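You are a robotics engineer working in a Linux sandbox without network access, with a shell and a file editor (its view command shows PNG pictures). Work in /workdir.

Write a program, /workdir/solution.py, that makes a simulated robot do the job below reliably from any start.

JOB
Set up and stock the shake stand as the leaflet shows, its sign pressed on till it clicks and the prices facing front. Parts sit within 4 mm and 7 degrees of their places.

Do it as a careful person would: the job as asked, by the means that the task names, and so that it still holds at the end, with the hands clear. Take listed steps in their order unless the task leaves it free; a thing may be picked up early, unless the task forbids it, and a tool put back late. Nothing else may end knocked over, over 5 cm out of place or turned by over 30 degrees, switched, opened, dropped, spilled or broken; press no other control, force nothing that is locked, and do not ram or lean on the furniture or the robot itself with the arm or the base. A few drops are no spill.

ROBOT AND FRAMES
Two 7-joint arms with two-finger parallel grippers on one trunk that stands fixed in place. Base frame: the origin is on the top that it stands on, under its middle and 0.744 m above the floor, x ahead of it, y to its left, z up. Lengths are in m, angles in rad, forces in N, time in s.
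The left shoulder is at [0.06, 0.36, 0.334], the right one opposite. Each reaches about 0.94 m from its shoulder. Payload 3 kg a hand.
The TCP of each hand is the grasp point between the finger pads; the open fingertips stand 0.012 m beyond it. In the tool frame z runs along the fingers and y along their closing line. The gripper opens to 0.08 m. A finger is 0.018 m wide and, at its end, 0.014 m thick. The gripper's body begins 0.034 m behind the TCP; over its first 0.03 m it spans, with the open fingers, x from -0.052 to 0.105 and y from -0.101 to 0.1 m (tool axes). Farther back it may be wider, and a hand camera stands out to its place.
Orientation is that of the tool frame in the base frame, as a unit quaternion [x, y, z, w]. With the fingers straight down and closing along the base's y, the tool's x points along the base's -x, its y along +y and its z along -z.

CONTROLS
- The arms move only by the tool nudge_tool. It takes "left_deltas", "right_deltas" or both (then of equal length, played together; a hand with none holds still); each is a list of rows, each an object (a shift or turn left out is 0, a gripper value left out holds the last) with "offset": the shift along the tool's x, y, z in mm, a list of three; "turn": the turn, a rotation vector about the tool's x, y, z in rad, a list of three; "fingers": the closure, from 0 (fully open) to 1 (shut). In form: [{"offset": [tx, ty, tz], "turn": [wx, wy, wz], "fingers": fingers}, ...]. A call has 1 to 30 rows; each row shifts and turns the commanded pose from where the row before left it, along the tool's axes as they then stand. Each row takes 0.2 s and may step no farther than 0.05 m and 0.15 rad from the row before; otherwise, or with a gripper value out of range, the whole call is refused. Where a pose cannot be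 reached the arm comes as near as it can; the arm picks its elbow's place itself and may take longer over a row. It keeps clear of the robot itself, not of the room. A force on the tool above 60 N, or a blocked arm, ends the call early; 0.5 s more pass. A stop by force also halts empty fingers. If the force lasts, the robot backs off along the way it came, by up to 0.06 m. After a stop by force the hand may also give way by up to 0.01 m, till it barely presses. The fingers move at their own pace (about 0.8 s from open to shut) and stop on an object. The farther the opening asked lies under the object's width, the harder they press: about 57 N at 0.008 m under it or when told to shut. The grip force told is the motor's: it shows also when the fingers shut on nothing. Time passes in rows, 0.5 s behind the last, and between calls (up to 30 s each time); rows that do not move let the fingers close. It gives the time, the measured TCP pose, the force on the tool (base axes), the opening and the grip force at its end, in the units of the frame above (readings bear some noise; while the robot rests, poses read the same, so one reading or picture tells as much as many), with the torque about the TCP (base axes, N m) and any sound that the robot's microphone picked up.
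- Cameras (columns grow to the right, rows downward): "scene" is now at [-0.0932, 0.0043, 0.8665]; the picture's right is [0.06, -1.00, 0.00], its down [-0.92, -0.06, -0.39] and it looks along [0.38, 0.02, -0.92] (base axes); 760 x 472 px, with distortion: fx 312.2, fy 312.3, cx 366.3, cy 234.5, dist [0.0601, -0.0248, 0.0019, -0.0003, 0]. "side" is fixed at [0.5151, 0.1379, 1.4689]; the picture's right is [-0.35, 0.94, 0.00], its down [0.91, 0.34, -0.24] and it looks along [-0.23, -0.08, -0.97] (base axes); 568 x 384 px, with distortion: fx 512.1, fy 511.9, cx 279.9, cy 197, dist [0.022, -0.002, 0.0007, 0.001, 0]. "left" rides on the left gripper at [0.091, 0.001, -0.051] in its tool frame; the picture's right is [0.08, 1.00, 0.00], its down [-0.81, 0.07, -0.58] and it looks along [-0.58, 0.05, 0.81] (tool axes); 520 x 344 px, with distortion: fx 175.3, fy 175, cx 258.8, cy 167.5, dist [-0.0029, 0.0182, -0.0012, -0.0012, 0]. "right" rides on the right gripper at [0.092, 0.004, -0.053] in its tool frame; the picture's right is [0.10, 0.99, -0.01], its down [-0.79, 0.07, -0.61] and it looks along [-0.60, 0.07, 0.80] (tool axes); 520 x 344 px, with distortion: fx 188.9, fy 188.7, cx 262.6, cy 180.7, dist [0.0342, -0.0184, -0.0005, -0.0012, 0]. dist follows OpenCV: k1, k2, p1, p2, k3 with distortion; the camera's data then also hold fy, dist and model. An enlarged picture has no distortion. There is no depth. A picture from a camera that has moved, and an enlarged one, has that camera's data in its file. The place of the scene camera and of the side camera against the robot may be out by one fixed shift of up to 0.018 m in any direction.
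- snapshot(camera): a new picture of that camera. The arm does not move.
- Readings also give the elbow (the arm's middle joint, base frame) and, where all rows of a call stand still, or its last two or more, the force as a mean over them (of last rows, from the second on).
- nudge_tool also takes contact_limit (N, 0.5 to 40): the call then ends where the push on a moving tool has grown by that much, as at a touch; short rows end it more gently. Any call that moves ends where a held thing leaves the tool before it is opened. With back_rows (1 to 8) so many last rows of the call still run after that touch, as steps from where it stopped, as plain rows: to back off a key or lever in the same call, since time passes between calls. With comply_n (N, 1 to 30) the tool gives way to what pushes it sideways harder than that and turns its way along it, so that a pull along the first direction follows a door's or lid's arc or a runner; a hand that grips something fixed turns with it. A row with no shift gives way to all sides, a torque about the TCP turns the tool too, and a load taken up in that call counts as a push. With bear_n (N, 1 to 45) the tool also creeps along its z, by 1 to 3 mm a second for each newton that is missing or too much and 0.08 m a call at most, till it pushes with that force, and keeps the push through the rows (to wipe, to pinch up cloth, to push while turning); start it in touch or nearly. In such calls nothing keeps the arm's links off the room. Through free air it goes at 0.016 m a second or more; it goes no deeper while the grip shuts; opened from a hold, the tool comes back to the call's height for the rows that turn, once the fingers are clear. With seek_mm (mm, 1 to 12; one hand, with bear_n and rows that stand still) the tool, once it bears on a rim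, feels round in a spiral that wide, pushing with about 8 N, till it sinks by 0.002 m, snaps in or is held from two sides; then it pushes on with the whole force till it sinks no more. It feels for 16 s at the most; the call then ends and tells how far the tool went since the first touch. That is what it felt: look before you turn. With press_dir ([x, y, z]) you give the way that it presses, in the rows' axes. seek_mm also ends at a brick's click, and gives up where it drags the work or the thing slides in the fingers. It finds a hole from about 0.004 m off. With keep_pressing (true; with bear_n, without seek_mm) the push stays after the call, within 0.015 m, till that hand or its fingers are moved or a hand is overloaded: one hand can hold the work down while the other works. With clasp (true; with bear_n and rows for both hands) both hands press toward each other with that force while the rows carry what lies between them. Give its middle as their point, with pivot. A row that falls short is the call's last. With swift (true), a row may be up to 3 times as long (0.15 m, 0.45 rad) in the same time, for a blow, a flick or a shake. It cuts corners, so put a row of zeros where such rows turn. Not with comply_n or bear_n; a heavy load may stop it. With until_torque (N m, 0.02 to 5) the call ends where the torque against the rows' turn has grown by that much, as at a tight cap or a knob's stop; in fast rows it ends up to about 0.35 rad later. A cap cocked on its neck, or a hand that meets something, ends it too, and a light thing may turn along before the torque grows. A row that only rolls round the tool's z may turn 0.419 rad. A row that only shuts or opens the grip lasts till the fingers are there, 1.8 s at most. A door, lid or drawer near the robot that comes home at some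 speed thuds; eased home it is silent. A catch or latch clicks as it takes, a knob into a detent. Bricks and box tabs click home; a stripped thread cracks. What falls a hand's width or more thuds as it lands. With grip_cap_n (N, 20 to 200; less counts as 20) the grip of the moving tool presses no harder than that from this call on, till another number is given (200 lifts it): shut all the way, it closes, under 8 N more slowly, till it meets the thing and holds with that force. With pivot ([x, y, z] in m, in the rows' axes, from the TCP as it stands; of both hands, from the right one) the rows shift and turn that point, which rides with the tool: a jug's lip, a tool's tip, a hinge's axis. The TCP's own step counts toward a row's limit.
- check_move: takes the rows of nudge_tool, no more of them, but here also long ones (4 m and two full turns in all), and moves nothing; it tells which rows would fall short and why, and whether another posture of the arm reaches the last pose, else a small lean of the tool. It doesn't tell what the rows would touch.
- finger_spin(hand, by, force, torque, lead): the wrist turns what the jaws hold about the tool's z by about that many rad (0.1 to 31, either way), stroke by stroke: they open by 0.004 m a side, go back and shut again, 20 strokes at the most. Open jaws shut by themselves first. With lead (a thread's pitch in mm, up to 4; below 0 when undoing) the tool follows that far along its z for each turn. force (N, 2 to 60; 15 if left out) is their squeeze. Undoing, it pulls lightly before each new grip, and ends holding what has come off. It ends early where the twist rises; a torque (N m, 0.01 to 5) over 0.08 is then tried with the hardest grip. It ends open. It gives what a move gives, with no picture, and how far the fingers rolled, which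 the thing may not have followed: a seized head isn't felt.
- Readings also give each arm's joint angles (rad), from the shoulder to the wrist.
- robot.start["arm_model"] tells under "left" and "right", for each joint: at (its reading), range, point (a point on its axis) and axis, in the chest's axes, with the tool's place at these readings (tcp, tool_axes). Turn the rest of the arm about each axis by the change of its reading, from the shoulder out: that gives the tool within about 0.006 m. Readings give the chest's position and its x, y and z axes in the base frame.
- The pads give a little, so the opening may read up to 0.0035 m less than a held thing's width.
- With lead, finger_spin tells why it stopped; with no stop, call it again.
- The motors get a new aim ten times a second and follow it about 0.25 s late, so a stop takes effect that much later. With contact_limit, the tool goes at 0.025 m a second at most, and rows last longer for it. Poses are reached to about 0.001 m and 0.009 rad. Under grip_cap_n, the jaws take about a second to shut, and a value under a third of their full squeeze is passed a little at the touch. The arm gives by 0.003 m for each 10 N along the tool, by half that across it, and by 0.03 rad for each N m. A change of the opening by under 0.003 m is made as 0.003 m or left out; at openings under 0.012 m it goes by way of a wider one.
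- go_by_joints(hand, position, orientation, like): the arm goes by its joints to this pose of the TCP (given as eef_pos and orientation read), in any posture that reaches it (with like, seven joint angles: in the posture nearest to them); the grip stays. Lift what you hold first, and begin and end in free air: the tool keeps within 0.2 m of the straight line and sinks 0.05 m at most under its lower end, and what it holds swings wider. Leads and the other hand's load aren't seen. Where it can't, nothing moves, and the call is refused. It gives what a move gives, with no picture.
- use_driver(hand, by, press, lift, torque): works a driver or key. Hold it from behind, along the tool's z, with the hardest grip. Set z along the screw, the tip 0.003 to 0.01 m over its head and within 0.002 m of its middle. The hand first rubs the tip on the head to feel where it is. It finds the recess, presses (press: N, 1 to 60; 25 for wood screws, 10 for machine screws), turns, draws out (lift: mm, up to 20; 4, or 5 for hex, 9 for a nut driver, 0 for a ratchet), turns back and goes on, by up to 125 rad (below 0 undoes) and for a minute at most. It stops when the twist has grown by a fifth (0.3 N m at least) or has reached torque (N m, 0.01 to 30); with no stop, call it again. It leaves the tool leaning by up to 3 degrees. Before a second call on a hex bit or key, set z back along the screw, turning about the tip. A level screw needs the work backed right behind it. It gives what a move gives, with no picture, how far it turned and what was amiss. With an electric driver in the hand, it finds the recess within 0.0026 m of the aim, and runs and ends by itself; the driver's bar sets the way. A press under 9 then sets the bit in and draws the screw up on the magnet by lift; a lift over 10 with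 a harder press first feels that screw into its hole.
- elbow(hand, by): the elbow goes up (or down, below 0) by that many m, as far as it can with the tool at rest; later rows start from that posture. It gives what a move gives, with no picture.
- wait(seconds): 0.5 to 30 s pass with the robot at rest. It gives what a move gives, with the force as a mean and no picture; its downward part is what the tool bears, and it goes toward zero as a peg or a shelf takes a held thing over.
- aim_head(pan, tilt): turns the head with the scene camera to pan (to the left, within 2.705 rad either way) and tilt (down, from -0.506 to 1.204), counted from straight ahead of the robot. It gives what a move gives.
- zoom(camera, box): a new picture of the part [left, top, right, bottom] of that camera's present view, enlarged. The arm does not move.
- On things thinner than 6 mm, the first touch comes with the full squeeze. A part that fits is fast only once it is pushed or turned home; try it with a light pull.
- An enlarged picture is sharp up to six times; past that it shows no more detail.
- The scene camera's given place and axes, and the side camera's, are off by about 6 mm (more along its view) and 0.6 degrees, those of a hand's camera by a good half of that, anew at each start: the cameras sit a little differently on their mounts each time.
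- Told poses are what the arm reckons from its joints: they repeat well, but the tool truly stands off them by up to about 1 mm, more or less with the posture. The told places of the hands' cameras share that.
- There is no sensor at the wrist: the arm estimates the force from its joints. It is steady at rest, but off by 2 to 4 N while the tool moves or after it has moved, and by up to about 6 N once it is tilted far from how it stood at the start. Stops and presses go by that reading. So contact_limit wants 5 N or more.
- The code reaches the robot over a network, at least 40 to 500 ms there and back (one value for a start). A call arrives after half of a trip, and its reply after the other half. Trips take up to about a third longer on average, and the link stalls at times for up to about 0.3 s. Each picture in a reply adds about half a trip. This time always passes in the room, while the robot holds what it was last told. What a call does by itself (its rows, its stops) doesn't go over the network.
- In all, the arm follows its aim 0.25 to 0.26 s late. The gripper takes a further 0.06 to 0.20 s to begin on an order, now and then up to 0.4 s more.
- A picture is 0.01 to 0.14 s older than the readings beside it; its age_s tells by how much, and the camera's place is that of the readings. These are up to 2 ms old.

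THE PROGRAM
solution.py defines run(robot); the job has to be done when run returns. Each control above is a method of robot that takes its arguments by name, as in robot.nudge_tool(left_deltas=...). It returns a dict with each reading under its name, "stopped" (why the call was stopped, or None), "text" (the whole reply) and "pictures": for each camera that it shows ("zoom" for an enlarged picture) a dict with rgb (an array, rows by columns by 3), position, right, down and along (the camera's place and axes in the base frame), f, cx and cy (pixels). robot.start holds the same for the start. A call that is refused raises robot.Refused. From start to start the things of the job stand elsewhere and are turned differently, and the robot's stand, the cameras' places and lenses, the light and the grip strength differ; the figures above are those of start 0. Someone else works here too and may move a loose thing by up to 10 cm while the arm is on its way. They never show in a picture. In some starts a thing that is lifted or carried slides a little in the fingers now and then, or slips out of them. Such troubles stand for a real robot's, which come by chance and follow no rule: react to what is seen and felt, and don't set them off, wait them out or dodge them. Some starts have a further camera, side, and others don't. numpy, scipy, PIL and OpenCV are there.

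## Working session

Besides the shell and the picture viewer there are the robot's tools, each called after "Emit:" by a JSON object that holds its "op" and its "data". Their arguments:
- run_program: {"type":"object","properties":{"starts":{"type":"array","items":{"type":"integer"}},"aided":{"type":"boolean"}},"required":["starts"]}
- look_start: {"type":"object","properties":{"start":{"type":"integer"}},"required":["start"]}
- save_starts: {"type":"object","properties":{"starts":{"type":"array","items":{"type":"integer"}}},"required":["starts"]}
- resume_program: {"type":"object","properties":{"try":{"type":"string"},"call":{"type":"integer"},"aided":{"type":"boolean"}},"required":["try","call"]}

Start 0 reads:
t: 0.0
left_eef_pos: [0.5721, 0.0042, 0.3344]
left_orientation: [0.0, 1.0, 0.0, 0.0]
left_contact_force: [0.0, 0.0, 0.0]
left_moment: [0.0, 0.0, 0.0]
left_opening: 0.08
left_grip_force: 0.1
left_joint angles: [0.499, 0.229, 0.117, 1.766, -0.03, 1.148, 0.627]
left_elbow: [0.1881, 0.2791, 0.6228]
right_eef_pos: [0.5735, -0.3597, 0.3347]
right_orientation: [0.0, 1.0, 0.0, 0.001]
right_contact_force: [0.0, 0.0, 0.0]
right_moment: [0.0, 0.0, 0.0]
right_opening: 0.08
right_grip_force: 0.1
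right_joint angles: [0.021, -0.103, -0.019, 2.183, -0.002, 1.059, 0.002]
right_elbow: [0.1099, -0.3609, 0.6571]
chest position: [0.0003, -0.0001, 0.334]
chest axes: [[1.0, 0.0, 0.0], [0.0, 1.0, 0.0], [0.0, 0.0, 1.0]]
head pan, tilt: [0.065, 1.175]
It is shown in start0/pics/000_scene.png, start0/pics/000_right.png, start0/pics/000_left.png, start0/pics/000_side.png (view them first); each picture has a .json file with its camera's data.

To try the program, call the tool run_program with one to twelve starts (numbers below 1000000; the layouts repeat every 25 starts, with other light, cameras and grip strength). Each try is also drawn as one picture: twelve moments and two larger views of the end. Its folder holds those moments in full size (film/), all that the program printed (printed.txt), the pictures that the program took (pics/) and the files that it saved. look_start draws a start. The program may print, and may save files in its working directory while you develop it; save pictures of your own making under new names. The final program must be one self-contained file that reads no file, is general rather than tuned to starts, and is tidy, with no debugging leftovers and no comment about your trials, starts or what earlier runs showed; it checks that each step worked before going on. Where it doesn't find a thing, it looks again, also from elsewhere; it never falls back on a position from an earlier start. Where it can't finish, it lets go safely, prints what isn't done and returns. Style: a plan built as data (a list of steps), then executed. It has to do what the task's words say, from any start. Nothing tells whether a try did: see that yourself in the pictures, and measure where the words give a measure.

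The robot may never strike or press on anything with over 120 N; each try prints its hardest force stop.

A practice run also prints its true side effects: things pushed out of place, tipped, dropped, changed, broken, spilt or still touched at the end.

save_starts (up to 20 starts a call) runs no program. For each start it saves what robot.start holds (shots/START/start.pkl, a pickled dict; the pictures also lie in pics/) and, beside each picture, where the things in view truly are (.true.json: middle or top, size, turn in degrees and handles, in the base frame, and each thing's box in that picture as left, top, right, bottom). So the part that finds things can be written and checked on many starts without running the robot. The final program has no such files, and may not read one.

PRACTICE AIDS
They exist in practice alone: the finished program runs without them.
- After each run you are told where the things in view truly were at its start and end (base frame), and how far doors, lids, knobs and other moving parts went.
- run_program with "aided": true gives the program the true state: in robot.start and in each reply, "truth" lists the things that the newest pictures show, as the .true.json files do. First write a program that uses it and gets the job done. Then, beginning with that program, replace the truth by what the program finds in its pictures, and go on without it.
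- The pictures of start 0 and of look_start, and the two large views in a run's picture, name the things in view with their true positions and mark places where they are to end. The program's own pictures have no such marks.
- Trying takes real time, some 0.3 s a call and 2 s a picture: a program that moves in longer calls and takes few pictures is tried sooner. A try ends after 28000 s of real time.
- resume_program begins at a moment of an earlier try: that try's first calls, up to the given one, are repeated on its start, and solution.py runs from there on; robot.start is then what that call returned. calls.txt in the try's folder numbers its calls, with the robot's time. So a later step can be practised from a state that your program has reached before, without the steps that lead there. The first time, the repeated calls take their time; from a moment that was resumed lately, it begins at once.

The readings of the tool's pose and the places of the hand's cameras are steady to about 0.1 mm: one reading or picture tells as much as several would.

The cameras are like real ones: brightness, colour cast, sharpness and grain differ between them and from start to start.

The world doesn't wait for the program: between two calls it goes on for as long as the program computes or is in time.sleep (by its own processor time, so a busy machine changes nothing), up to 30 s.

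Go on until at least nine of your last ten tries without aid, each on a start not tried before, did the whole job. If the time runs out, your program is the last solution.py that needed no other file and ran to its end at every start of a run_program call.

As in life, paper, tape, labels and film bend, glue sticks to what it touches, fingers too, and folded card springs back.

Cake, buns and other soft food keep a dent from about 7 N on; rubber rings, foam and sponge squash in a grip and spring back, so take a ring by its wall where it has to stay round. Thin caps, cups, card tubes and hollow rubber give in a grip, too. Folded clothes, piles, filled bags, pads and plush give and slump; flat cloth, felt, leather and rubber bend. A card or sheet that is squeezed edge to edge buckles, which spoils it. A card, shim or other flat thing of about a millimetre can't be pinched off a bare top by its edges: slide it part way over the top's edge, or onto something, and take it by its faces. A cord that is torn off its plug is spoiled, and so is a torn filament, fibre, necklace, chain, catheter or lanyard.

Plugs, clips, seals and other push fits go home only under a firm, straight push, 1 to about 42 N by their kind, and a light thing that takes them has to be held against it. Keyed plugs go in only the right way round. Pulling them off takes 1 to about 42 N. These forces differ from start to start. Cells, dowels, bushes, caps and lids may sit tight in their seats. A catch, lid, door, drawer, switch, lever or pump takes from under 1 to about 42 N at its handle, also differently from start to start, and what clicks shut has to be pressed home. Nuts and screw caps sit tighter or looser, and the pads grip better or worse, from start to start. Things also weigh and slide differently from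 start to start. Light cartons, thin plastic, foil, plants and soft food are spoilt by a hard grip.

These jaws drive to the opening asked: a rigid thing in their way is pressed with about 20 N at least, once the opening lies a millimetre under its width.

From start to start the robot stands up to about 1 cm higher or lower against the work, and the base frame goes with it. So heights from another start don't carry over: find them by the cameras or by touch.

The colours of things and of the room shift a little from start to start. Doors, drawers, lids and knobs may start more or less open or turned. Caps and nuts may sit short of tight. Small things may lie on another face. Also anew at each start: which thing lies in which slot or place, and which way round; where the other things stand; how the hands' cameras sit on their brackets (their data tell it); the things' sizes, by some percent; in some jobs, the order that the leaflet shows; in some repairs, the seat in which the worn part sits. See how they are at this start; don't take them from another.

```bash
cd /workdir; ls -laR . | head -50; for f in start0/pics/*.json; do echo $f; cat $f; echo; done; nproc; free -g; python3 -V
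```

```text
.:
total 16
drwxr-xr-x  4 agent agent 4096 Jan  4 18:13 .
drwxr-xr-x 22 root  root  4096 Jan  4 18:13 ..
drwxr-xr-x  2 agent agent 4096 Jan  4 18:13 pics
drwxr-xr-x  3 agent agent 4096 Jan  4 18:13 start0

./pics:
total 8
drwxr-xr-x 2 agent agent 4096 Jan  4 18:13 .
drwxr-xr-x 4 agent agent 4096 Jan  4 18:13 ..

./start0:
total 12
drwxr-xr-x 3 agent agent 4096 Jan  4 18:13 .
drwxr-xr-x 4 agent agent 4096 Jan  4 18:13 ..
drwxr-xr-x 2 agent agent 4096 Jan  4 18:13 pics

./start0/pics:
total 1348
drwxr-xr-x 2 agent agent   4096 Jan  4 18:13 .
drwxr-xr-x 3 agent agent   4096 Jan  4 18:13 ..
-rw-r--r-- 1 agent agent    277 Jan  1  1970 000_left.json
-rw-r--r-- 1 agent agent 208507 Jan  1  1970 000_left.png
-rw-r--r-- 1 agent agent    276 Jan  1  1970 000_right.json
-rw-r--r-- 1 agent agent 244826 Jan  1  1970 000_right.png
-rw-r--r-- 1 agent agent    277 Jan  1  1970 000_scene.json
-rw-r--r-- 1 agent agent 542422 Jan  1  1970 000_scene.png
-rw-r--r-- 1 agent agent    272 Jan  1  1970 000_side.json
-rw-r--r-- 1 agent agent 356016 Jan  1  1970 000_side.png
start0/pics/000_left.json
{"position": [0.4808, 0.0041, 0.3842], "right": [-0.0821, 0.9967, -0.001], "down": [0.8114, 0.0673, 0.5806], "along": [0.5788, 0.0469, -0.8142], "f": 175.3, "cx": 258.8, "cy": 167.5, "fy": 175.0, "dist": [-0.0029, 0.0182, -0.0012, -0.0012, 0], "model": "radial", "age_s": 0.03}
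start0/pics/000_right.json
{"position": [0.4816, -0.3559, 0.3879], "right": [-0.0996, 0.995, 0.0095], "down": [0.7915, 0.0735, 0.6067], "along": [0.603, 0.068, -0.7948], "f": 188.9, "cx": 262.6, "cy": 180.7, "fy": 188.7, "dist": [0.0342, -0.0184, -0.0005, -0.0012, 0], "model": "radial", "age_s": 0.031}
start0/pics/000_scene.json
{"position": [-0.0932, 0.0043, 0.8665], "right": [0.064, -0.9979, 0.0], "down": [-0.9209, -0.0591, -0.3852], "along": [0.3844, 0.0247, -0.9228], "f": 312.2, "cx": 366.3, "cy": 234.5, "fy": 312.3, "dist": [0.0601, -0.0248, 0.0019, -0.0003, 0], "model": "radial", "age_s": 0.041}
start0/pics/000_side.json
{"position": [0.5151, 0.1379, 1.4689], "right": [-0.3479, 0.9375, 0.0], "down": [0.9099, 0.3377, -0.2411], "along": [-0.226, -0.0839, -0.9705], "f": 512.1, "cx": 279.9, "cy": 197.0, "fy": 511.9, "dist": [0.022, -0.002, 0.0007, 0.001, 0], "model": "radial", "age_s": 0.047}
2
               total        used        free      shared  buff/cache   available
Mem:               3           0           3           0           0           3
Swap:              0           0           0
Python 3.13.15
```

View /workdir/start0/pics/000_scene.png

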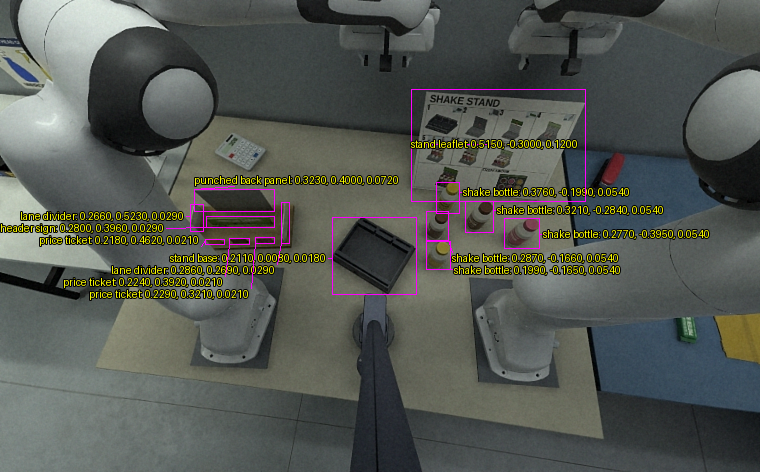

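View /workdir/start0/pics/000_side.png

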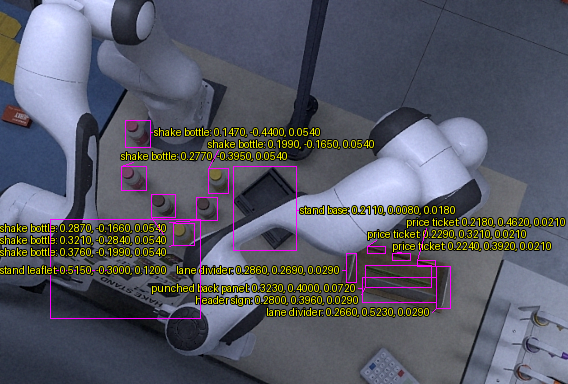

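View /workdir/start0/pics/000_left.png

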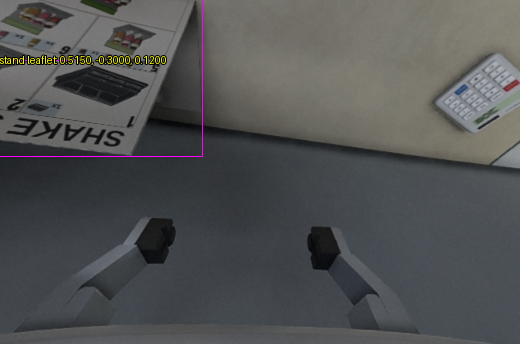

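View /workdir/start0/pics/000_right.png

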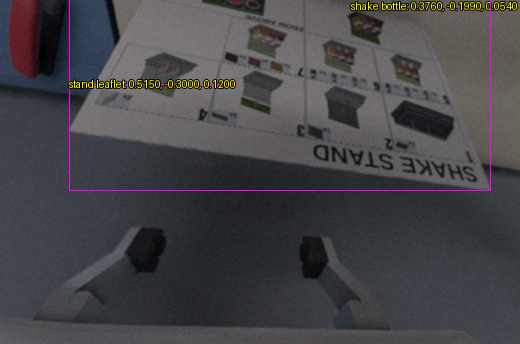

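Emit:
{"op": "save_starts", "data": {"starts": [0,1,2,3,4,5,6,7,8,9,10,11]}}

```text
shots/0: start.pkl, pics/000_scene.true.json, pics/000_right.true.json, pics/000_left.true.json, pics/000_side.true.json
shots/1: start.pkl, pics/000_scene.true.json, pics/000_right.true.json, pics/000_left.true.json, pics/000_side.true.json
shots/2: start.pkl, pics/000_scene.true.json, pics/000_right.true.json, pics/000_left.true.json, pics/000_side.true.json
shots/3: start.pkl, pics/000_scene.true.json, pics/000_right.true.json, pics/000_left.true.json, pics/000_side.true.json
shots/4: start.pkl, pics/000_scene.true.json, pics/000_right.true.json, pics/000_left.true.json, pics/000_side.true.json
shots/5: start.pkl, pics/000_scene.true.json, pics/000_right.true.json, pics/000_left.true.json, pics/000_side.true.json
shots/6: start.pkl, pics/000_scene.true.json, pics/000_right.true.json, pics/000_left.true.json, pics/000_side.true.json
shots/7: start.pkl, pics/000_scene.true.json, pics/000_right.true.json, pics/000_left.true.json, pics/000_side.true.json
shots/8: start.pkl, pics/000_scene.true.json, pics/000_right.true.json, pics/000_left.true.json, pics/000_side.true.json
shots/9: start.pkl, pics/000_scene.true.json, pics/000_right.true.json, pics/000_left.true.json, pics/000_side.true.json
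shots/10: start.pkl, pics/000_scene.true.json, pics/000_right.true.json, pics/000_left.true.json, pics/000_side.true.json
shots/11: start.pkl, pics/000_scene.true.json, pics/000_right.true.json, pics/000_left.true.json, pics/000_side.true.json
```

```bash
cd /workdir; cat > solution.py <<'E'
import numpy as np
from PIL import Image
def run(robot):
    print({k:(v if k not in('pictures',) else list(v)) for k,v in robot.start.items()})
    for n,b in [('leaf',[405,80,595,210]),('leafa',[410,85,500,150]),('leafb',[495,90,590,160]),('leafc',[410,135,500,200]),('leafd',[470,140,570,210]),('base',[320,205,430,305]),('rack',[180,175,305,260]),('bott',[410,170,550,280])]:
        r=robot.zoom(camera='scene',box=b)
        print(r['text'])
        print({k:(v if k!='rgb' else v.shape) for k,v in r['pictures']['zoom'].items()})
        Image.fromarray(r['pictures']['zoom']['rgb']).save(n+'.png')
E
```

```text
(no output)
```

Emit:
{"op": "run_program", "data": {"starts": [0], "aided": true}}

```text
start 0: the program ran to its end; ended at 3 s after 8 calls; force stops 0; side effects: none; picture: runs/002_start0/film.png
truly, at the start (base frame, m): stand base middle [0.211, 0.008, 0.018], turned 61.0 degrees; punched back panel middle [0.323, 0.4, 0.072], turned -85.0 degrees; lane divider middle [0.266, 0.523, 0.029], turned 95.0 degrees; lane divider middle [0.286, 0.269, 0.029], turned 95.0 degrees; price ticket middle [0.224, 0.392, 0.021], turned 95.0 degrees; shake bottle middle [0.287, -0.166, 0.054], turned -8.0 degrees; shake bottle middle [0.321, -0.284, 0.054], turned -148.0 degrees; price ticket middle [0.229, 0.321, 0.021], turned 95.0 degrees; shake bottle middle [0.147, -0.44, 0.054], turned 87.0 degrees; shake bottle middle [0.277, -0.395, 0.054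], turned -165.0 degrees; price ticket middle [0.218, 0.462, 0.021], turned 95.0 degrees; shake bottle middle [0.199, -0.165, 0.054], turned 156.0 degrees; shake bottle middle [0.376, -0.199, 0.054], turned 61.0 degrees; header sign middle [0.28, 0.396, 0.029], turned 95.0 degrees; stand leaflet middle [0.515, -0.3, 0.12], turned -94.0 degrees
truly, at the end (base frame, m): stand base middle [0.211, 0.008, 0.018], turned 61.0 degrees; punched back panel middle [0.323, 0.4, 0.072], turned -85.0 degrees; lane divider middle [0.266, 0.523, 0.029], turned 95.0 degrees; lane divider middle [0.286, 0.269, 0.029], turned 95.0 degrees; price ticket middle [0.224, 0.392, 0.021], turned 95.0 degrees; shake bottle middle [0.287, -0.166, 0.054], turned -8.0 degrees; shake bottle middle [0.321, -0.284, 0.054], turned -148.0 degrees; price ticket middle [0.229, 0.321, 0.021], turned 95.0 degrees; shake bottle middle [0.147, -0.44, 0.054], turned 87.0 degrees; shake bottle middle [0.277, -0.395, 0.054], turned -165.0 degrees; price ticket middle [0.218, 0.462, 0.021], turned 95.0 degrees; shake bottle middle [0.199, -0.165, 0.054], turned 156.0 degrees; shake bottle middle [0.376, -0.199, 0.054], turned 61.0 degrees; header sign middle [0.28, 0.396, 0.029], turned 95.0 degrees; stand leaflet middle [0.515, -0.3, 0.12], turned -94.0 degrees
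07, 1.0, 0.0001], [0.0012, 0.0001, -1.0]]}}}
3.68 times; it has an f, cx and cy of its own
{'position': array([-0.0932,  0.0043,  0.8665]), 'right': array([ 0.064 , -0.9979,  0.    ]), 'down': array([-0.9209, -0.0591, -0.3852]), 'along': array([ 0.3844,  0.0247, -0.9228]), 'f': 1147.6, 'cx': -101.0, 'cy': 561.5, 'age_s': 0.017, 'rgb': (473, 760, 3)}
7.35 times; it has an f, cx and cy of its own
{'position': array([-0.0932,  0.0043,  0.8665]), 'right': array([ 0.064 , -0.9979,  0.    ]), 'down': array([-0.9209, -0.0591, -0.3852]), 'along': array([ 0.3844,  0.0247, -0.9228]), 'f': 2293.7, 'cx': -264.3, 'cy': 1086.7, 'age_s': 0.016, 'rgb': (473, 760, 3)}
6.83 times; it has an f, cx and cy of its own
{'position': array([-0.0932,  0.0043,  0.8665]), 'right': array([ 0.064 , -0.9979,  0.    ]), 'down': array([-0.9209, -0.0591, -0.3852]), 'along': array([ 0.3844,  0.0247, -0.9228]), 'f': 2132.6, 'cx': -798.5, 'cy': 971.5, 'age_s': 0.022, 'rgb': (473, 760, 3)}
7.30 times; it has an f, cx and cy of its own
{'position': array([-0.0932,  0.0043,  0.8665]), 'right': array([ 0.064 , -0.9979,  0.    ]), 'down': array([-0.9209, -0.0591, -0.3852]), 'along': array([ 0.3844,  0.0247, -0.9228]), 'f': 2279.0, 'cx': -261.9, 'cy': 722.6, 'age_s': 0.04, 'rgb': (473, 760, 3)}
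6.81 times; it has an f, cx and cy of its own
{'position': array([-0.0932,  0.0043,  0.8665]), 'right': array([ 0.064 , -0.9979,  0.    ]), 'down': array([-0.9209, -0.0591, -0.3852]), 'along': array([ 0.3844,  0.0247, -0.9228]), 'f': 2125.0, 'cx': -649.4, 'cy': 637.4, 'age_s': 0.049, 'rgb': (473, 760, 3)}
4.74 times; it has an f, cx and cy of its own
{'position': array([-0.0932,  0.0043,  0.8665]), 'right': array([ 0.064 , -0.9979,  0.    ]), 'down': array([-0.9209, -0.0591, -0.3852]), 'along': array([ 0.3844,  0.0247, -0.9228]), 'f': 1480.5, 'cx': 338.9, 'cy': 139.8, 'age_s': 0.034, 'rgb': (473, 760, 3)}
5.58 times; it has an f, cx and cy of its own
{'position': array([-0.0932,  0.0043,  0.8665]), 'right': array([ 0.064 , -0.9979,  0.    ]), 'down': array([-0.9209, -0.0591, -0.3852]), 'along': array([ 0.3844,  0.0247, -0.9228]), 'f': 1742.6, 'cx': 1060.8, 'cy': 330.9, 'age_s': 0.039, 'rgb': (473, 760, 3)}
4.31 times; it has an f, cx and cy of its own
{'position': array([-0.0932,  0.0043,  0.8665]), 'right': array([ 0.064 , -0.9979,  0.    ]), 'down': array([-0.9209, -0.0591, -0.3852]), 'along': array([ 0.3844,  0.0247, -0.9228]), 'f': 1345.9, 'cx': -103.3, 'cy': 277.2, 'age_s': 0.048, 'rgb': (473, 760, 3)}
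```

```bash
cd /workdir; ls -R runs/002_start0 | head -60; head -c 7000 runs/002_start0/printed.txt; echo; cat shots/0/pics/000_scene.true.json
```

```text
runs/002_start0:
base.png
bott.png
calls.txt
film
film.png
leaf.png
leafa.png
leafb.png
leafc.png
leafd.png
pics
printed.txt
rack.png
solution.py

runs/002_start0/film:
00_0s.png
01_0s.png
02_0s.png
03_0s.png
04_0s.png
05_0s.png
06_3s.png
07_3s.png
08_3s.png
09_3s.png
10_3s.png
11_3s.png

runs/002_start0/pics:
000_left.json
000_left.png
000_right.json
000_right.png
000_scene.json
000_scene.png
000_side.json
000_side.png
001_zoom.json
001_zoom.png
002_zoom.json
002_zoom.png
003_zoom.json
003_zoom.png
004_zoom.json
004_zoom.png
005_zoom.json
005_zoom.png
006_zoom.json
006_zoom.png
007_zoom.json
007_zoom.png
008_zoom.json
008_zoom.png
{'stopped': None, 'text': 't: 0.0\nleft_eef_pos: [0.5721, 0.0042, 0.3344]\nleft_orientation: [0.0, 1.0, 0.0, 0.0]\nleft_contact_force: [0.0, 0.0, 0.0]\nleft_moment: [0.0, 0.0, 0.0]\nleft_opening: 0.08\nleft_grip_force: 0.1\nleft_joint angles: [0.499, 0.229, 0.117, 1.766, -0.03, 1.148, 0.627]\nleft_elbow: [0.1881, 0.2791, 0.6228]\nright_eef_pos: [0.5735, -0.3597, 0.3347]\nright_orientation: [0.0, 1.0, 0.0, 0.001]\nright_contact_force: [0.0, 0.0, 0.0]\nright_moment: [0.0, 0.0, 0.0]\nright_opening: 0.08\nright_grip_force: 0.1\nright_joint angles: [0.021, -0.103, -0.019, 2.183, -0.002, 1.059, 0.002]\nright_elbow: [0.1099, -0.3609, 0.6571]\nchest position: [0.0003, -0.0001, 0.334]\nchest axes: [[1.0, 0.0, 0.0], [0.0, 1.0, 0.0], [0.0, 0.0, 1.0]]\nhead pan, tilt: [0.065, 1.175]', 't': 0.0, 'left_eef_pos': [0.5721, 0.0042, 0.3344], 'left_orientation': [0.0, 1.0, 0.0, 0.0], 'left_contact_force': [0.0, 0.0, 0.0], 'left_moment': [0.0, 0.0, 0.0], 'left_opening': 0.08, 'left_grip_force': 0.1, 'left_joint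 angles': [0.499, 0.229, 0.117, 1.766, -0.03, 1.148, 0.627], 'left_elbow': [0.1881, 0.2791, 0.6228], 'right_eef_pos': [0.5735, -0.3597, 0.3347], 'right_orientation': [0.0, 1.0, 0.0, 0.001], 'right_contact_force': [0.0, 0.0, 0.0], 'right_moment': [0.0, 0.0, 0.0], 'right_opening': 0.08, 'right_grip_force': 0.1, 'right_joint angles': [0.021, -0.103, -0.019, 2.183, -0.002, 1.059, 0.002], 'right_elbow': [0.1099, -0.3609, 0.6571], 'chest position': [0.0003, -0.0001, 0.334], 'chest axes': [[1.0, 0.0, 0.0], [0.0, 1.0, 0.0], [0.0, 0.0, 1.0]], 'head pan, tilt': [0.065, 1.175], 'truth': [{'name': 'stand base', 'centre': [0.211, 0.008, 0.018], 'size': [0.189, 0.157, 0.045], 'yaw': 61.0, 'tilt': 0, 'foot_top_z': [-0.004, 0.041]}, {'name': 'punched back panel', 'centre': [0.323, 0.4, 0.072], 'size': [0.166, 0.003, 0.142], 'yaw': -85.0, 'tilt': 3, 'foot_top_z': [0.001, 0.143]}, {'name': 'lane divider', 'centre': [0.266, 0.523, 0.029], 'size': [0.003, 0.113, 0.055], 'yaw': 95.0, 'tilt': 0, 'foot_top_z': [0.001, 0.056]}, {'name': 'lane divider', 'centre': [0.286, 0.269, 0.029], 'size': [0.003, 0.113, 0.055], 'yaw': 95.0, 'tilt': 0, 'foot_top_z': [0.001, 0.056]}, {'name': 'price ticket', 'centre': [0.224, 0.392, 0.021], 'size': [0.043, 0.004, 0.04], 'yaw': 95.0, 'tilt': 0, 'foot_top_z': [0.001, 0.041]}, {'name': 'shake bottle', 'centre': [0.287, -0.166, 0.054], 'size': [0.047, 0.047, 0.117], 'yaw': -8.0, 'tilt': 0, 'foot_top_z': [-0.004, 0.113]}, {'name': 'shake bottle', 'centre': [0.321, -0.284, 0.054], 'size': [0.047, 0.047, 0.117], 'yaw': -148.0, 'tilt': 0, 'foot_top_z': [-0.004, 0.113]}, {'name': 'price ticket', 'centre': [0.229, 0.321, 0.021], 'size': [0.043, 0.004, 0.04], 'yaw': 95.0, 'tilt': 0, 'foot_top_z': [0.001, 0.041]}, {'name': 'shake bottle', 'centre': [0.147, -0.44, 0.054],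 'size': [0.047, 0.047, 0.117], 'yaw': 87.0, 'tilt': 0, 'foot_top_z': [-0.004, 0.113]}, {'name': 'shake bottle', 'centre': [0.277, -0.395, 0.054], 'size': [0.047, 0.047, 0.117], 'yaw': -165.0, 'tilt': 0, 'foot_top_z': [-0.004, 0.113]}, {'name': 'price ticket', 'centre': [0.218, 0.462, 0.021], 'size': [0.043, 0.004, 0.04], 'yaw': 95.0, 'tilt': 0, 'foot_top_z': [0.001, 0.041]}, {'name': 'shake bottle', 'centre': [0.199, -0.165, 0.054], 'size': [0.047, 0.047, 0.117], 'yaw': 156.0, 'tilt': 0, 'foot_top_z': [-0.004, 0.113]}, {'name': 'shake bottle', 'centre': [0.376, -0.199, 0.054], 'size': [0.047, 0.047, 0.117], 'yaw': 61.0, 'tilt': 0, 'foot_top_z': [-0.004, 0.113]}, {'name': 'header sign', 'centre': [0.28, 0.396, 0.029], 'size': [0.174, 0.009, 0.055], 'yaw': 95.0, 'tilt': 0, 'foot_top_z': [0.001, 0.056]}, {'name': 'stand leaflet', 'centre': [0.515, -0.3, 0.12], 'size': [0.393, 0.18, 0.248], 'yaw': -94.0, 'tilt': 0, 'foot_top_z': [-0.004, 0.244]}], 'pictures': ['scene', 'right', 'left', 'side'], 'arm_model': {'left': {'at': [0.49986, 0.22846, 0.11764, 1.76627, -0.02932, 1.14878, 0.62727], 'range': [[-2.86234, 2.86234], [-1.72788, 1.72788], [-2.86234, 2.86234], [0.10472, 3.03687], [-2.86234, 2.86234], [-0.57596, 3.12414], [-3.64774, 2.07694]], 'point': [[0.06, 0.36, 0.0], [0.06, 0.36, 0.0], [0.1228, 0.3257, 0.3078], [0.1882, 0.279, 0.2893], [0.5007, 0.0557, 0.2071], [0.5007, 0.0557, 0.2071], [0.572, 0.0042, 0.1001]], 'axis': [[0.0, 0.0, -1.0], [0.4794, 0.8776, 0.0], [-0.1987, 0.1085, -0.974], [0.5764, 0.8168, -0.0266], [-0.739, 0.5348, 0.4098], [0.5864, 0.8101, 0.0002], [0.0001, -0.0003, 1.0]], 'slides': [False, False, False, False, False, False, False], 'tcp': [0.572, 0.0042, 0.0001], 'tool_axes': [[-1.0, -0.0007, 0.0001], [-0.0007, 1.0, 0.0003], [-0.0001, 0.0003, -1.0]]}, 'right':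 {'at': [0.02164, -0.10263, -0.02007, 2.18306, -0.00227, 1.06011, 0.00209], 'range': [[-2.86234, 2.86234], [-1.72788, 1.72788], [-2.86234, 2.86234], [0.10472, 3.03687], [-2.86234, 2.86234], [-0.57596, 3.12414], [-3.64774, 2.07694]], 'point': [[0.06, -0.36, 0.0], [0.06, -0.36, 0.0], [0.0276, -0.3607, 0.3144], [0.1097, -0.3606, 0.3228], [0.4851, -0.3597, 0.2076], [0.4851, -0.3597, 0.2076], [0.5733, -0.3595, 0.1007]], 'axis': [[0.0, 0.0, 1.0], [-0.0216, 0.9998, 0.0], [-0.1025, -0.0022, 0.9947], [-0.0016, 1.0, 0.0021], [0.873, 0.0024, -0.4877], [-0.0027, 1.0, 0.0001], [0.0012, 0.0001, -1.0]], 'slides': [False, False, False, False, False, False, False], 'tcp': [0.5734, -0.3595, 0.0007], 'tool_axes': [[-1.0, -0.0007, -0.0012], [-0.0007, 1.0, 0.0001], [0.0012, 0.0001, -1.0]]}}}
3.68 times; it has an f, cx and cy of its own
{'position': array([-0.0932,  0.0043,  0.8665]), 'right': array([ 0.064 , -0.9979,  0.    ]), 'down': array([-0.9209, -0.0591, -0.3852]), 'along': array([ 0.3844,  0.0247, -0.9228]), 'f': 1147.6, 'cx': -101.0, 'cy': 561.5, 'age_s': 0.017, 'rgb': (473, 760, 3)}
7.35 times; it has an f, cx and cy of its own
{'position': array([-0.0932,  0.0043,  0.8665]), 'right': array([ 0.064 , -0.9979,  0.    ]), 'down': array([-0.9209, -0.0591, -0.3852]), 'along': array([ 0.3844,  0.0247, -0.9228]), 'f': 2293.7, 'cx': -264.3, 'cy': 1086.7, 'age_s': 0.016, 'rgb': (473, 760, 3)}
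6.83 times; it has an f, cx and cy of its own
{'position': array([-0.0932,  0.0043,  0.8665]), 'right': array([ 0.064 , -0.9979,  0.    ]), 'down': array([-0.9209, -0.0591, -0.3852]), 'along': array([ 0.3844,  0.0247, -0.9228]), 'f': 2132.6, 'cx': -798.5, 'cy': 971.5, 'age_s': 0.022, 'rgb': (473, 760, 3)}
7.30 times; it has an f, cx and cy of its own
{'position': array([-0.0932,  0.0043,  0.8665]), 'right': array([ 0.064 , -0.9979,  0.    ]), 'down': array([-0.9209, -0.0591, -0.3852]), 'along': array([ 0.3844,  0.0247, -0.9228]), 'f': 2279.0, 'cx': -261.9, 'cy': 722.6, 'age_s': 0.04, 'rgb': (473, 760, 3)}
6.81 times; it has an f, cx and cy of its own
{'position': array([-0.0932,  0.0043,  0.8665]), 'right': array([ 0.064 , -0.9979,  0.    ]), 'down': array([-0.9209, -0.0591, -0.3852]), 'along': array([ 0.3844,  0.0247, -0.9228]), 'f': 2125.0, 'cx': -649.4, 'cy': 637.4, 'age_s': 0.049, 'rgb': (473, 760, 3)}
4.74 times; it has an f, cx and cy of its own
{'position': array([-0
{"time_s": 0.0, "things": [{"name": "stand base", "centre": [0.211, 0.008, 0.018], "size": [0.189, 0.157, 0.045], "yaw": 61.0, "tilt": 0, "foot_top_z": [-0.004, 0.041], "box": [332, 217, 416, 294]}, {"name": "punched back panel", "centre": [0.323, 0.4, 0.072], "size": [0.166, 0.003, 0.142], "yaw": -85.0, "tilt": 3, "foot_top_z": [0.001, 0.143], "box": [194, 189, 274, 211]}, {"name": "lane divider", "centre": [0.266, 0.523, 0.029], "size": [0.003, 0.113, 0.055], "yaw": 95.0, "tilt": 0, "foot_top_z": [0.001, 0.056], "box": [190, 204, 203, 231]}, {"name": "lane divider", "centre": [0.286, 0.269, 0.029], "size": [0.003, 0.113, 0.055], "yaw": 95.0, "tilt": 0, "foot_top_z": [0.001, 0.056], "box": [281, 202, 289, 243]}, {"name": "price ticket", "centre": [0.224, 0.392, 0.021], "size": [0.043, 0.004, 0.04], "yaw":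 95.0, "tilt": 0, "foot_top_z": [0.001, 0.041], "box": [229, 238, 249, 244]}, {"name": "shake bottle", "centre": [0.287, -0.166, 0.054], "size": [0.047, 0.047, 0.117], "yaw": -8.0, "tilt": 0, "foot_top_z": [-0.004, 0.113], "box": [426, 211, 448, 240]}, {"name": "shake bottle", "centre": [0.321, -0.284, 0.054], "size": [0.047, 0.047, 0.117], "yaw": -148.0, "tilt": 0, "foot_top_z": [-0.004, 0.113], "box": [465, 201, 493, 232]}, {"name": "price ticket", "centre": [0.229, 0.321, 0.021], "size": [0.043, 0.004, 0.04], "yaw": 95.0, "tilt": 0, "foot_top_z": [0.001, 0.041], "box": [255, 237, 274, 243]}, {"name": "shake bottle", "centre": [0.147, -0.44, 0.054], "size": [0.047, 0.047, 0.117], "yaw": 87.0, "tilt": 0, "foot_top_z": [-0.004, 0.113]}, {"name": "shake bottle", "centre": [0.277, -0.395, 0.054], "size": [0.047, 0.047, 0.117], "yaw": -165.0, "tilt": 0, "foot_top_z": [-0.004, 0.113], "box": [504, 218, 539, 248]}, {"name": "price ticket", "centre": [0.218, 0.462, 0.021], "size": [0.043, 0.004, 0.04], "yaw": 95.0, "tilt": 0, "foot_top_z": [0.001, 0.041], "box": [205, 239, 224, 244]}, {"name": "shake bottle", "centre": [0.199, -0.165, 0.054], "size": [0.047, 0.047, 0.117], "yaw": 156.0, "tilt": 0, "foot_top_z": [-0.004, 0.113], "box": [426, 241, 450, 269]}, {"name": "shake bottle", "centre": [0.376, -0.199, 0.054], "size": [0.047, 0.047, 0.117], "yaw": 61.0, "tilt": 0, "foot_top_z": [-0.004, 0.113], "box": [436, 182, 459, 213]}, {"name": "header sign", "centre": [0.28, 0.396, 0.029], "size": [0.174, 0.009, 0.055], "yaw": 95.0, "tilt": 0, "foot_top_z": [0.001, 0.056], "box": [206, 216, 274, 227]}, {"name": "stand leaflet", "centre": [0.515, -0.3, 0.12], "size": [0.393, 0.18, 0.248], "yaw": -94.0, "tilt": 0, "foot_top_z": [-0.004, 0.244], "box": [411, 89, 585, 201]}]}
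```

View /workdir/runs/002_start0/leaf.png

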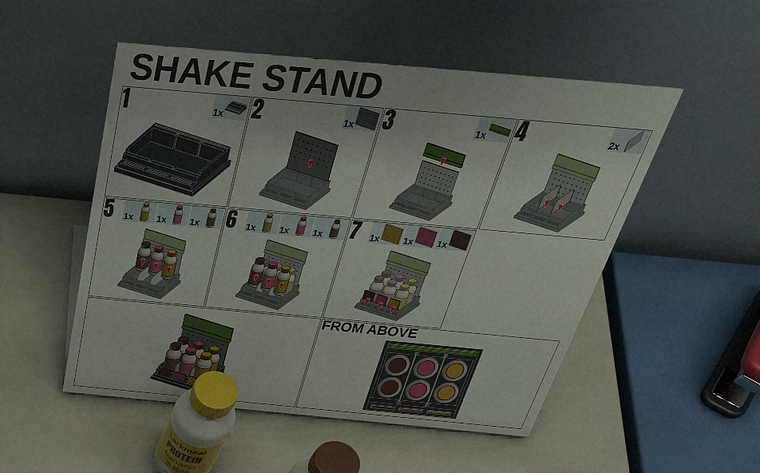

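```bash
cd /workdir; mkdir -p v; cat > mont.py <<'E'
import sys
from PIL import Image
def mont(files,out,cols=2,scale=1.0):
    ims=[Image.open(f).convert('RGB') if isinstance(f,str) else f for f in files]
    if scale!=1: ims=[i.resize((int(i.width*scale),int(i.height*scale)),Image.LANCZOS) for i in ims]
    w=max(i.width for i in ims);h=max(i.height for i in ims)
    rows=(len(ims)+cols-1)//cols
    o=Image.new('RGB',(w*cols,h*rows))
    for k,i in enumerate(ims): o.paste(i,((k%cols)*w,(k//cols)*h))
    o.save(out)
if __name__=='__main__':
    mont(sys.argv[4:],sys.argv[1],int(sys.argv[2]),float(sys.argv[3]))
E
cd runs/002_start0; python3 ../../mont.py ../../v/a.png 2 1 leafa.png leafb.png leafc.png leafd.png; python3 ../../mont.py ../../v/b.png 2 1 base.png rack.png bott.png
```

```text
(no output)
```

View /workdir/v/a.png

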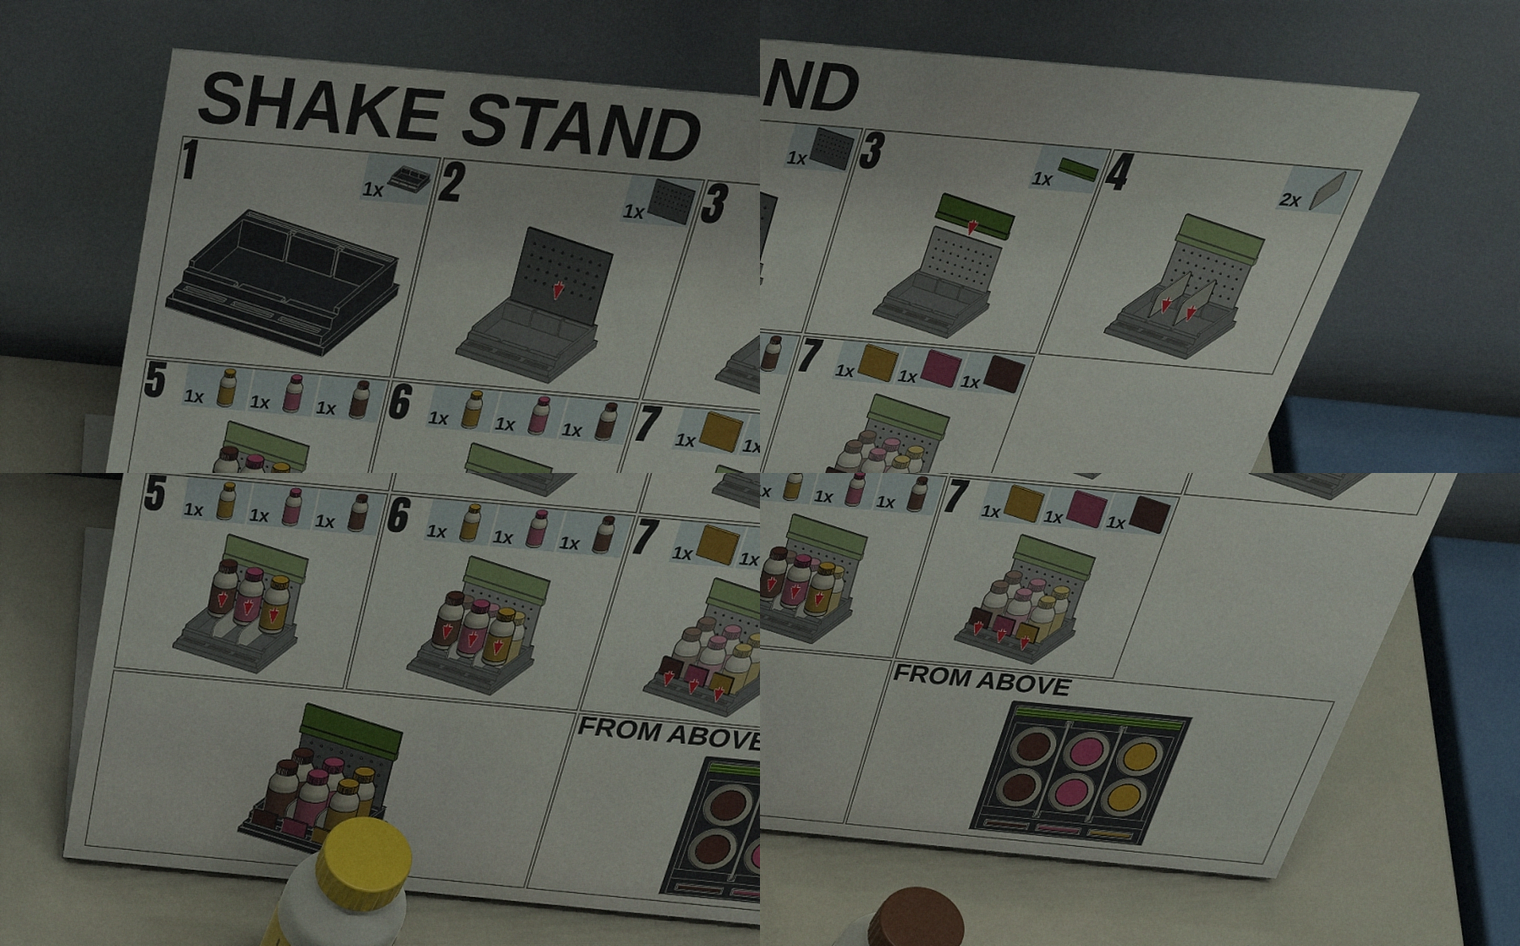

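View /workdir/v/b.png

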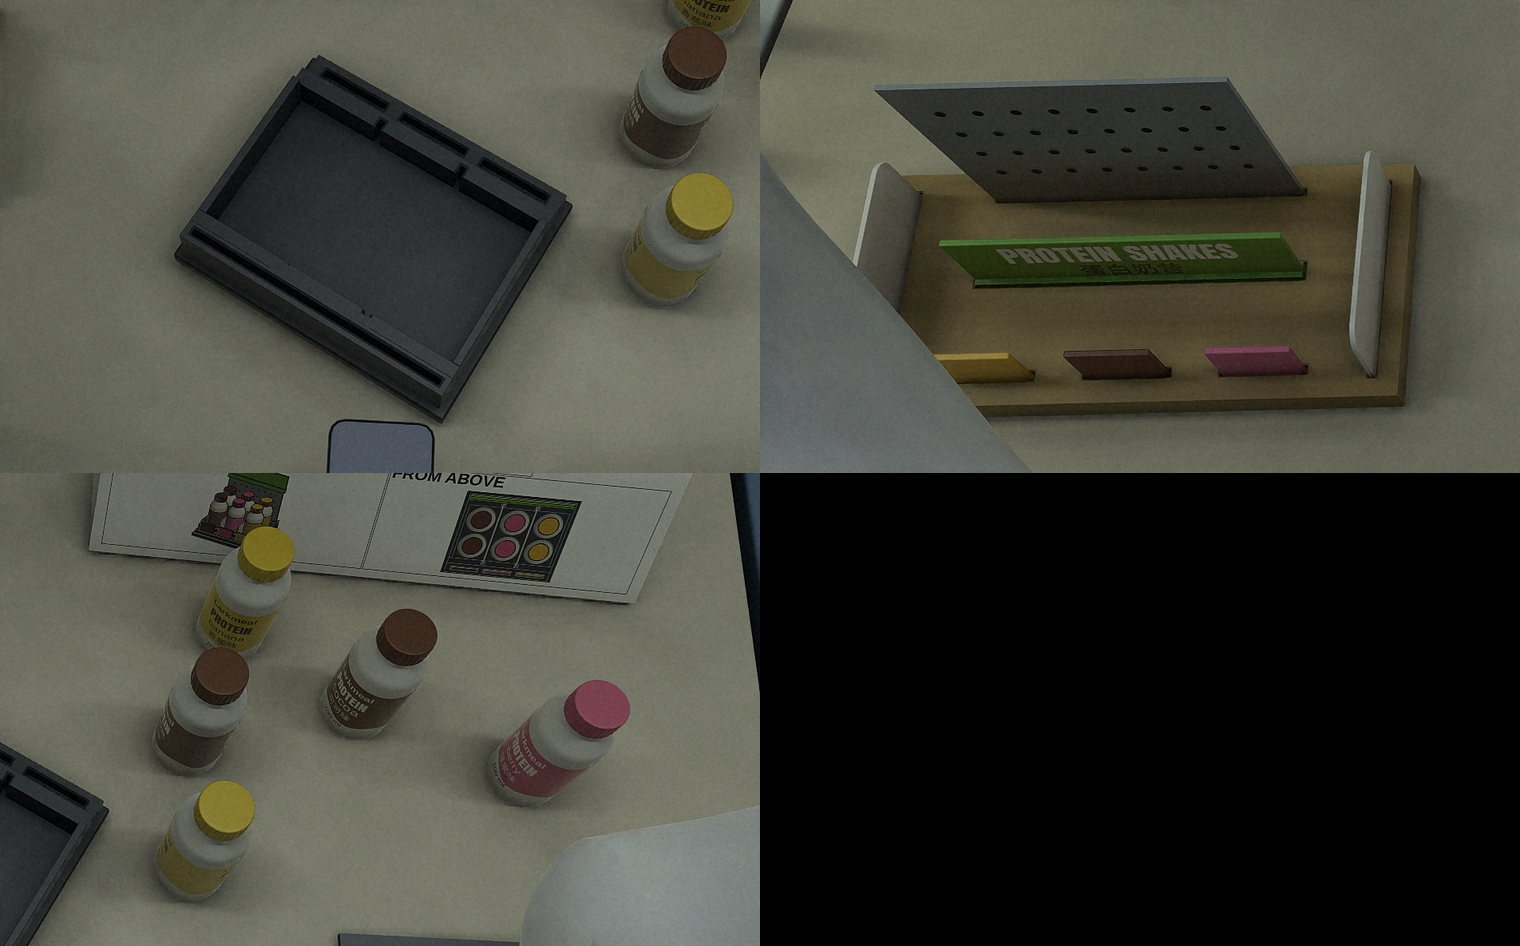

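View /workdir/runs/002_start0/film.png

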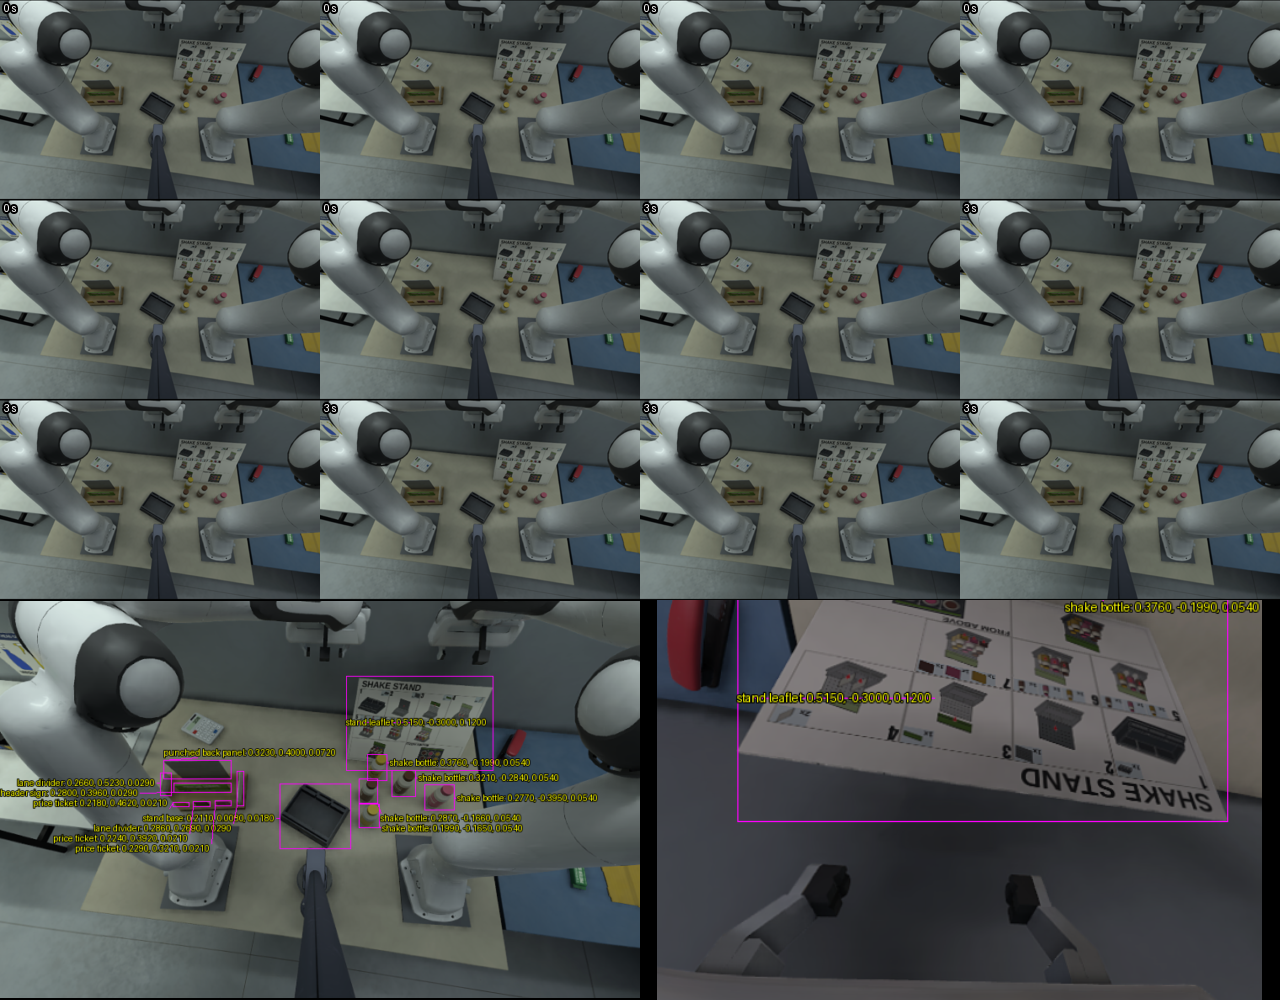

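```bash
cd /workdir; python3 mont.py v/a.png 2 1 shots/{1,2,3,4,5,6}/pics/000_scene.png;  python3 mont.py v/b.png 2 1 shots/{7,8,9,10,11}/pics/000_scene.png
python3 - <<'E'
import json
for s in range(12):
    th={}
    for c in ['scene','side','left','right']:
        try: d=json.load(open(f'shots/{s}/pics/000_{c}.true.json'))
        except: continue
        for t in d['things']: th[(t['name'],tuple(t['centre']))]=t
    print('start',s)
    last=None
    for k in sorted(th):
        t=th[k]
        if t['name']!=last: print('\n ' if last else ' ',t['name'][-6:],t['size'],t['foot_top_z'],end=' ')
        last=t['name']
        print(t['centre'][:2],int(t['yaw']),t['tilt'] or '',end=' ')
    print()
E
```

```text
start 0
  r sign [0.174, 0.009, 0.055] [0.001, 0.056] [0.28, 0.396] 95  
  ivider [0.003, 0.113, 0.055] [0.001, 0.056] [0.266, 0.523] 95  [0.286, 0.269] 95  
  ticket [0.043, 0.004, 0.04] [0.001, 0.041] [0.218, 0.462] 95  [0.224, 0.392] 95  [0.229, 0.321] 95  
   panel [0.166, 0.003, 0.142] [0.001, 0.143] [0.323, 0.4] -85 3 
  bottle [0.047, 0.047, 0.117] [-0.004, 0.113] [0.147, -0.44] 87  [0.199, -0.165] 156  [0.277, -0.395] -165  [0.287, -0.166] -8  [0.321, -0.284] -148  [0.376, -0.199] 61  
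  d base [0.189, 0.157, 0.045] [-0.004, 0.041] [0.211, 0.008] 61  
  eaflet [0.393, 0.18, 0.248] [-0.004, 0.244] [0.515, -0.3] -94  
start 1
  r sign [0.184, 0.01, 0.058] [0.005, 0.063] [0.289, 0.444] 77  
  ivider [0.003, 0.12, 0.058] [0.005, 0.063] [0.255, 0.313] 77  [0.314, 0.577] 77  
  ticket [0.046, 0.004, 0.042] [0.005, 0.047] [0.214, 0.384] 77  [0.231, 0.457] 77  [0.247, 0.53] 77  
   panel [0.176, 0.003, 0.15] [0.005, 0.155] [0.334, 0.434] -103 3 
  bottle [0.05, 0.05, 0.124] [-0.001, 0.123] [0.148, -0.056] -143  [0.157, 0.057] 171  [0.162, -0.279] 133  [0.303, -0.187] 69  [0.31, -0.1] 39  [0.372, -0.028] 98  
  d base [0.2, 0.166, 0.048] [-0.001, 0.047] [0.378, 0.145] -81  
  eaflet [0.438, 0.201, 0.277] [-0.001, 0.276] [0.599, -0.169] -89  Traceback (most recent call last):
  File "<stdin>", line 12, in <module>
KeyError: 'size'
```

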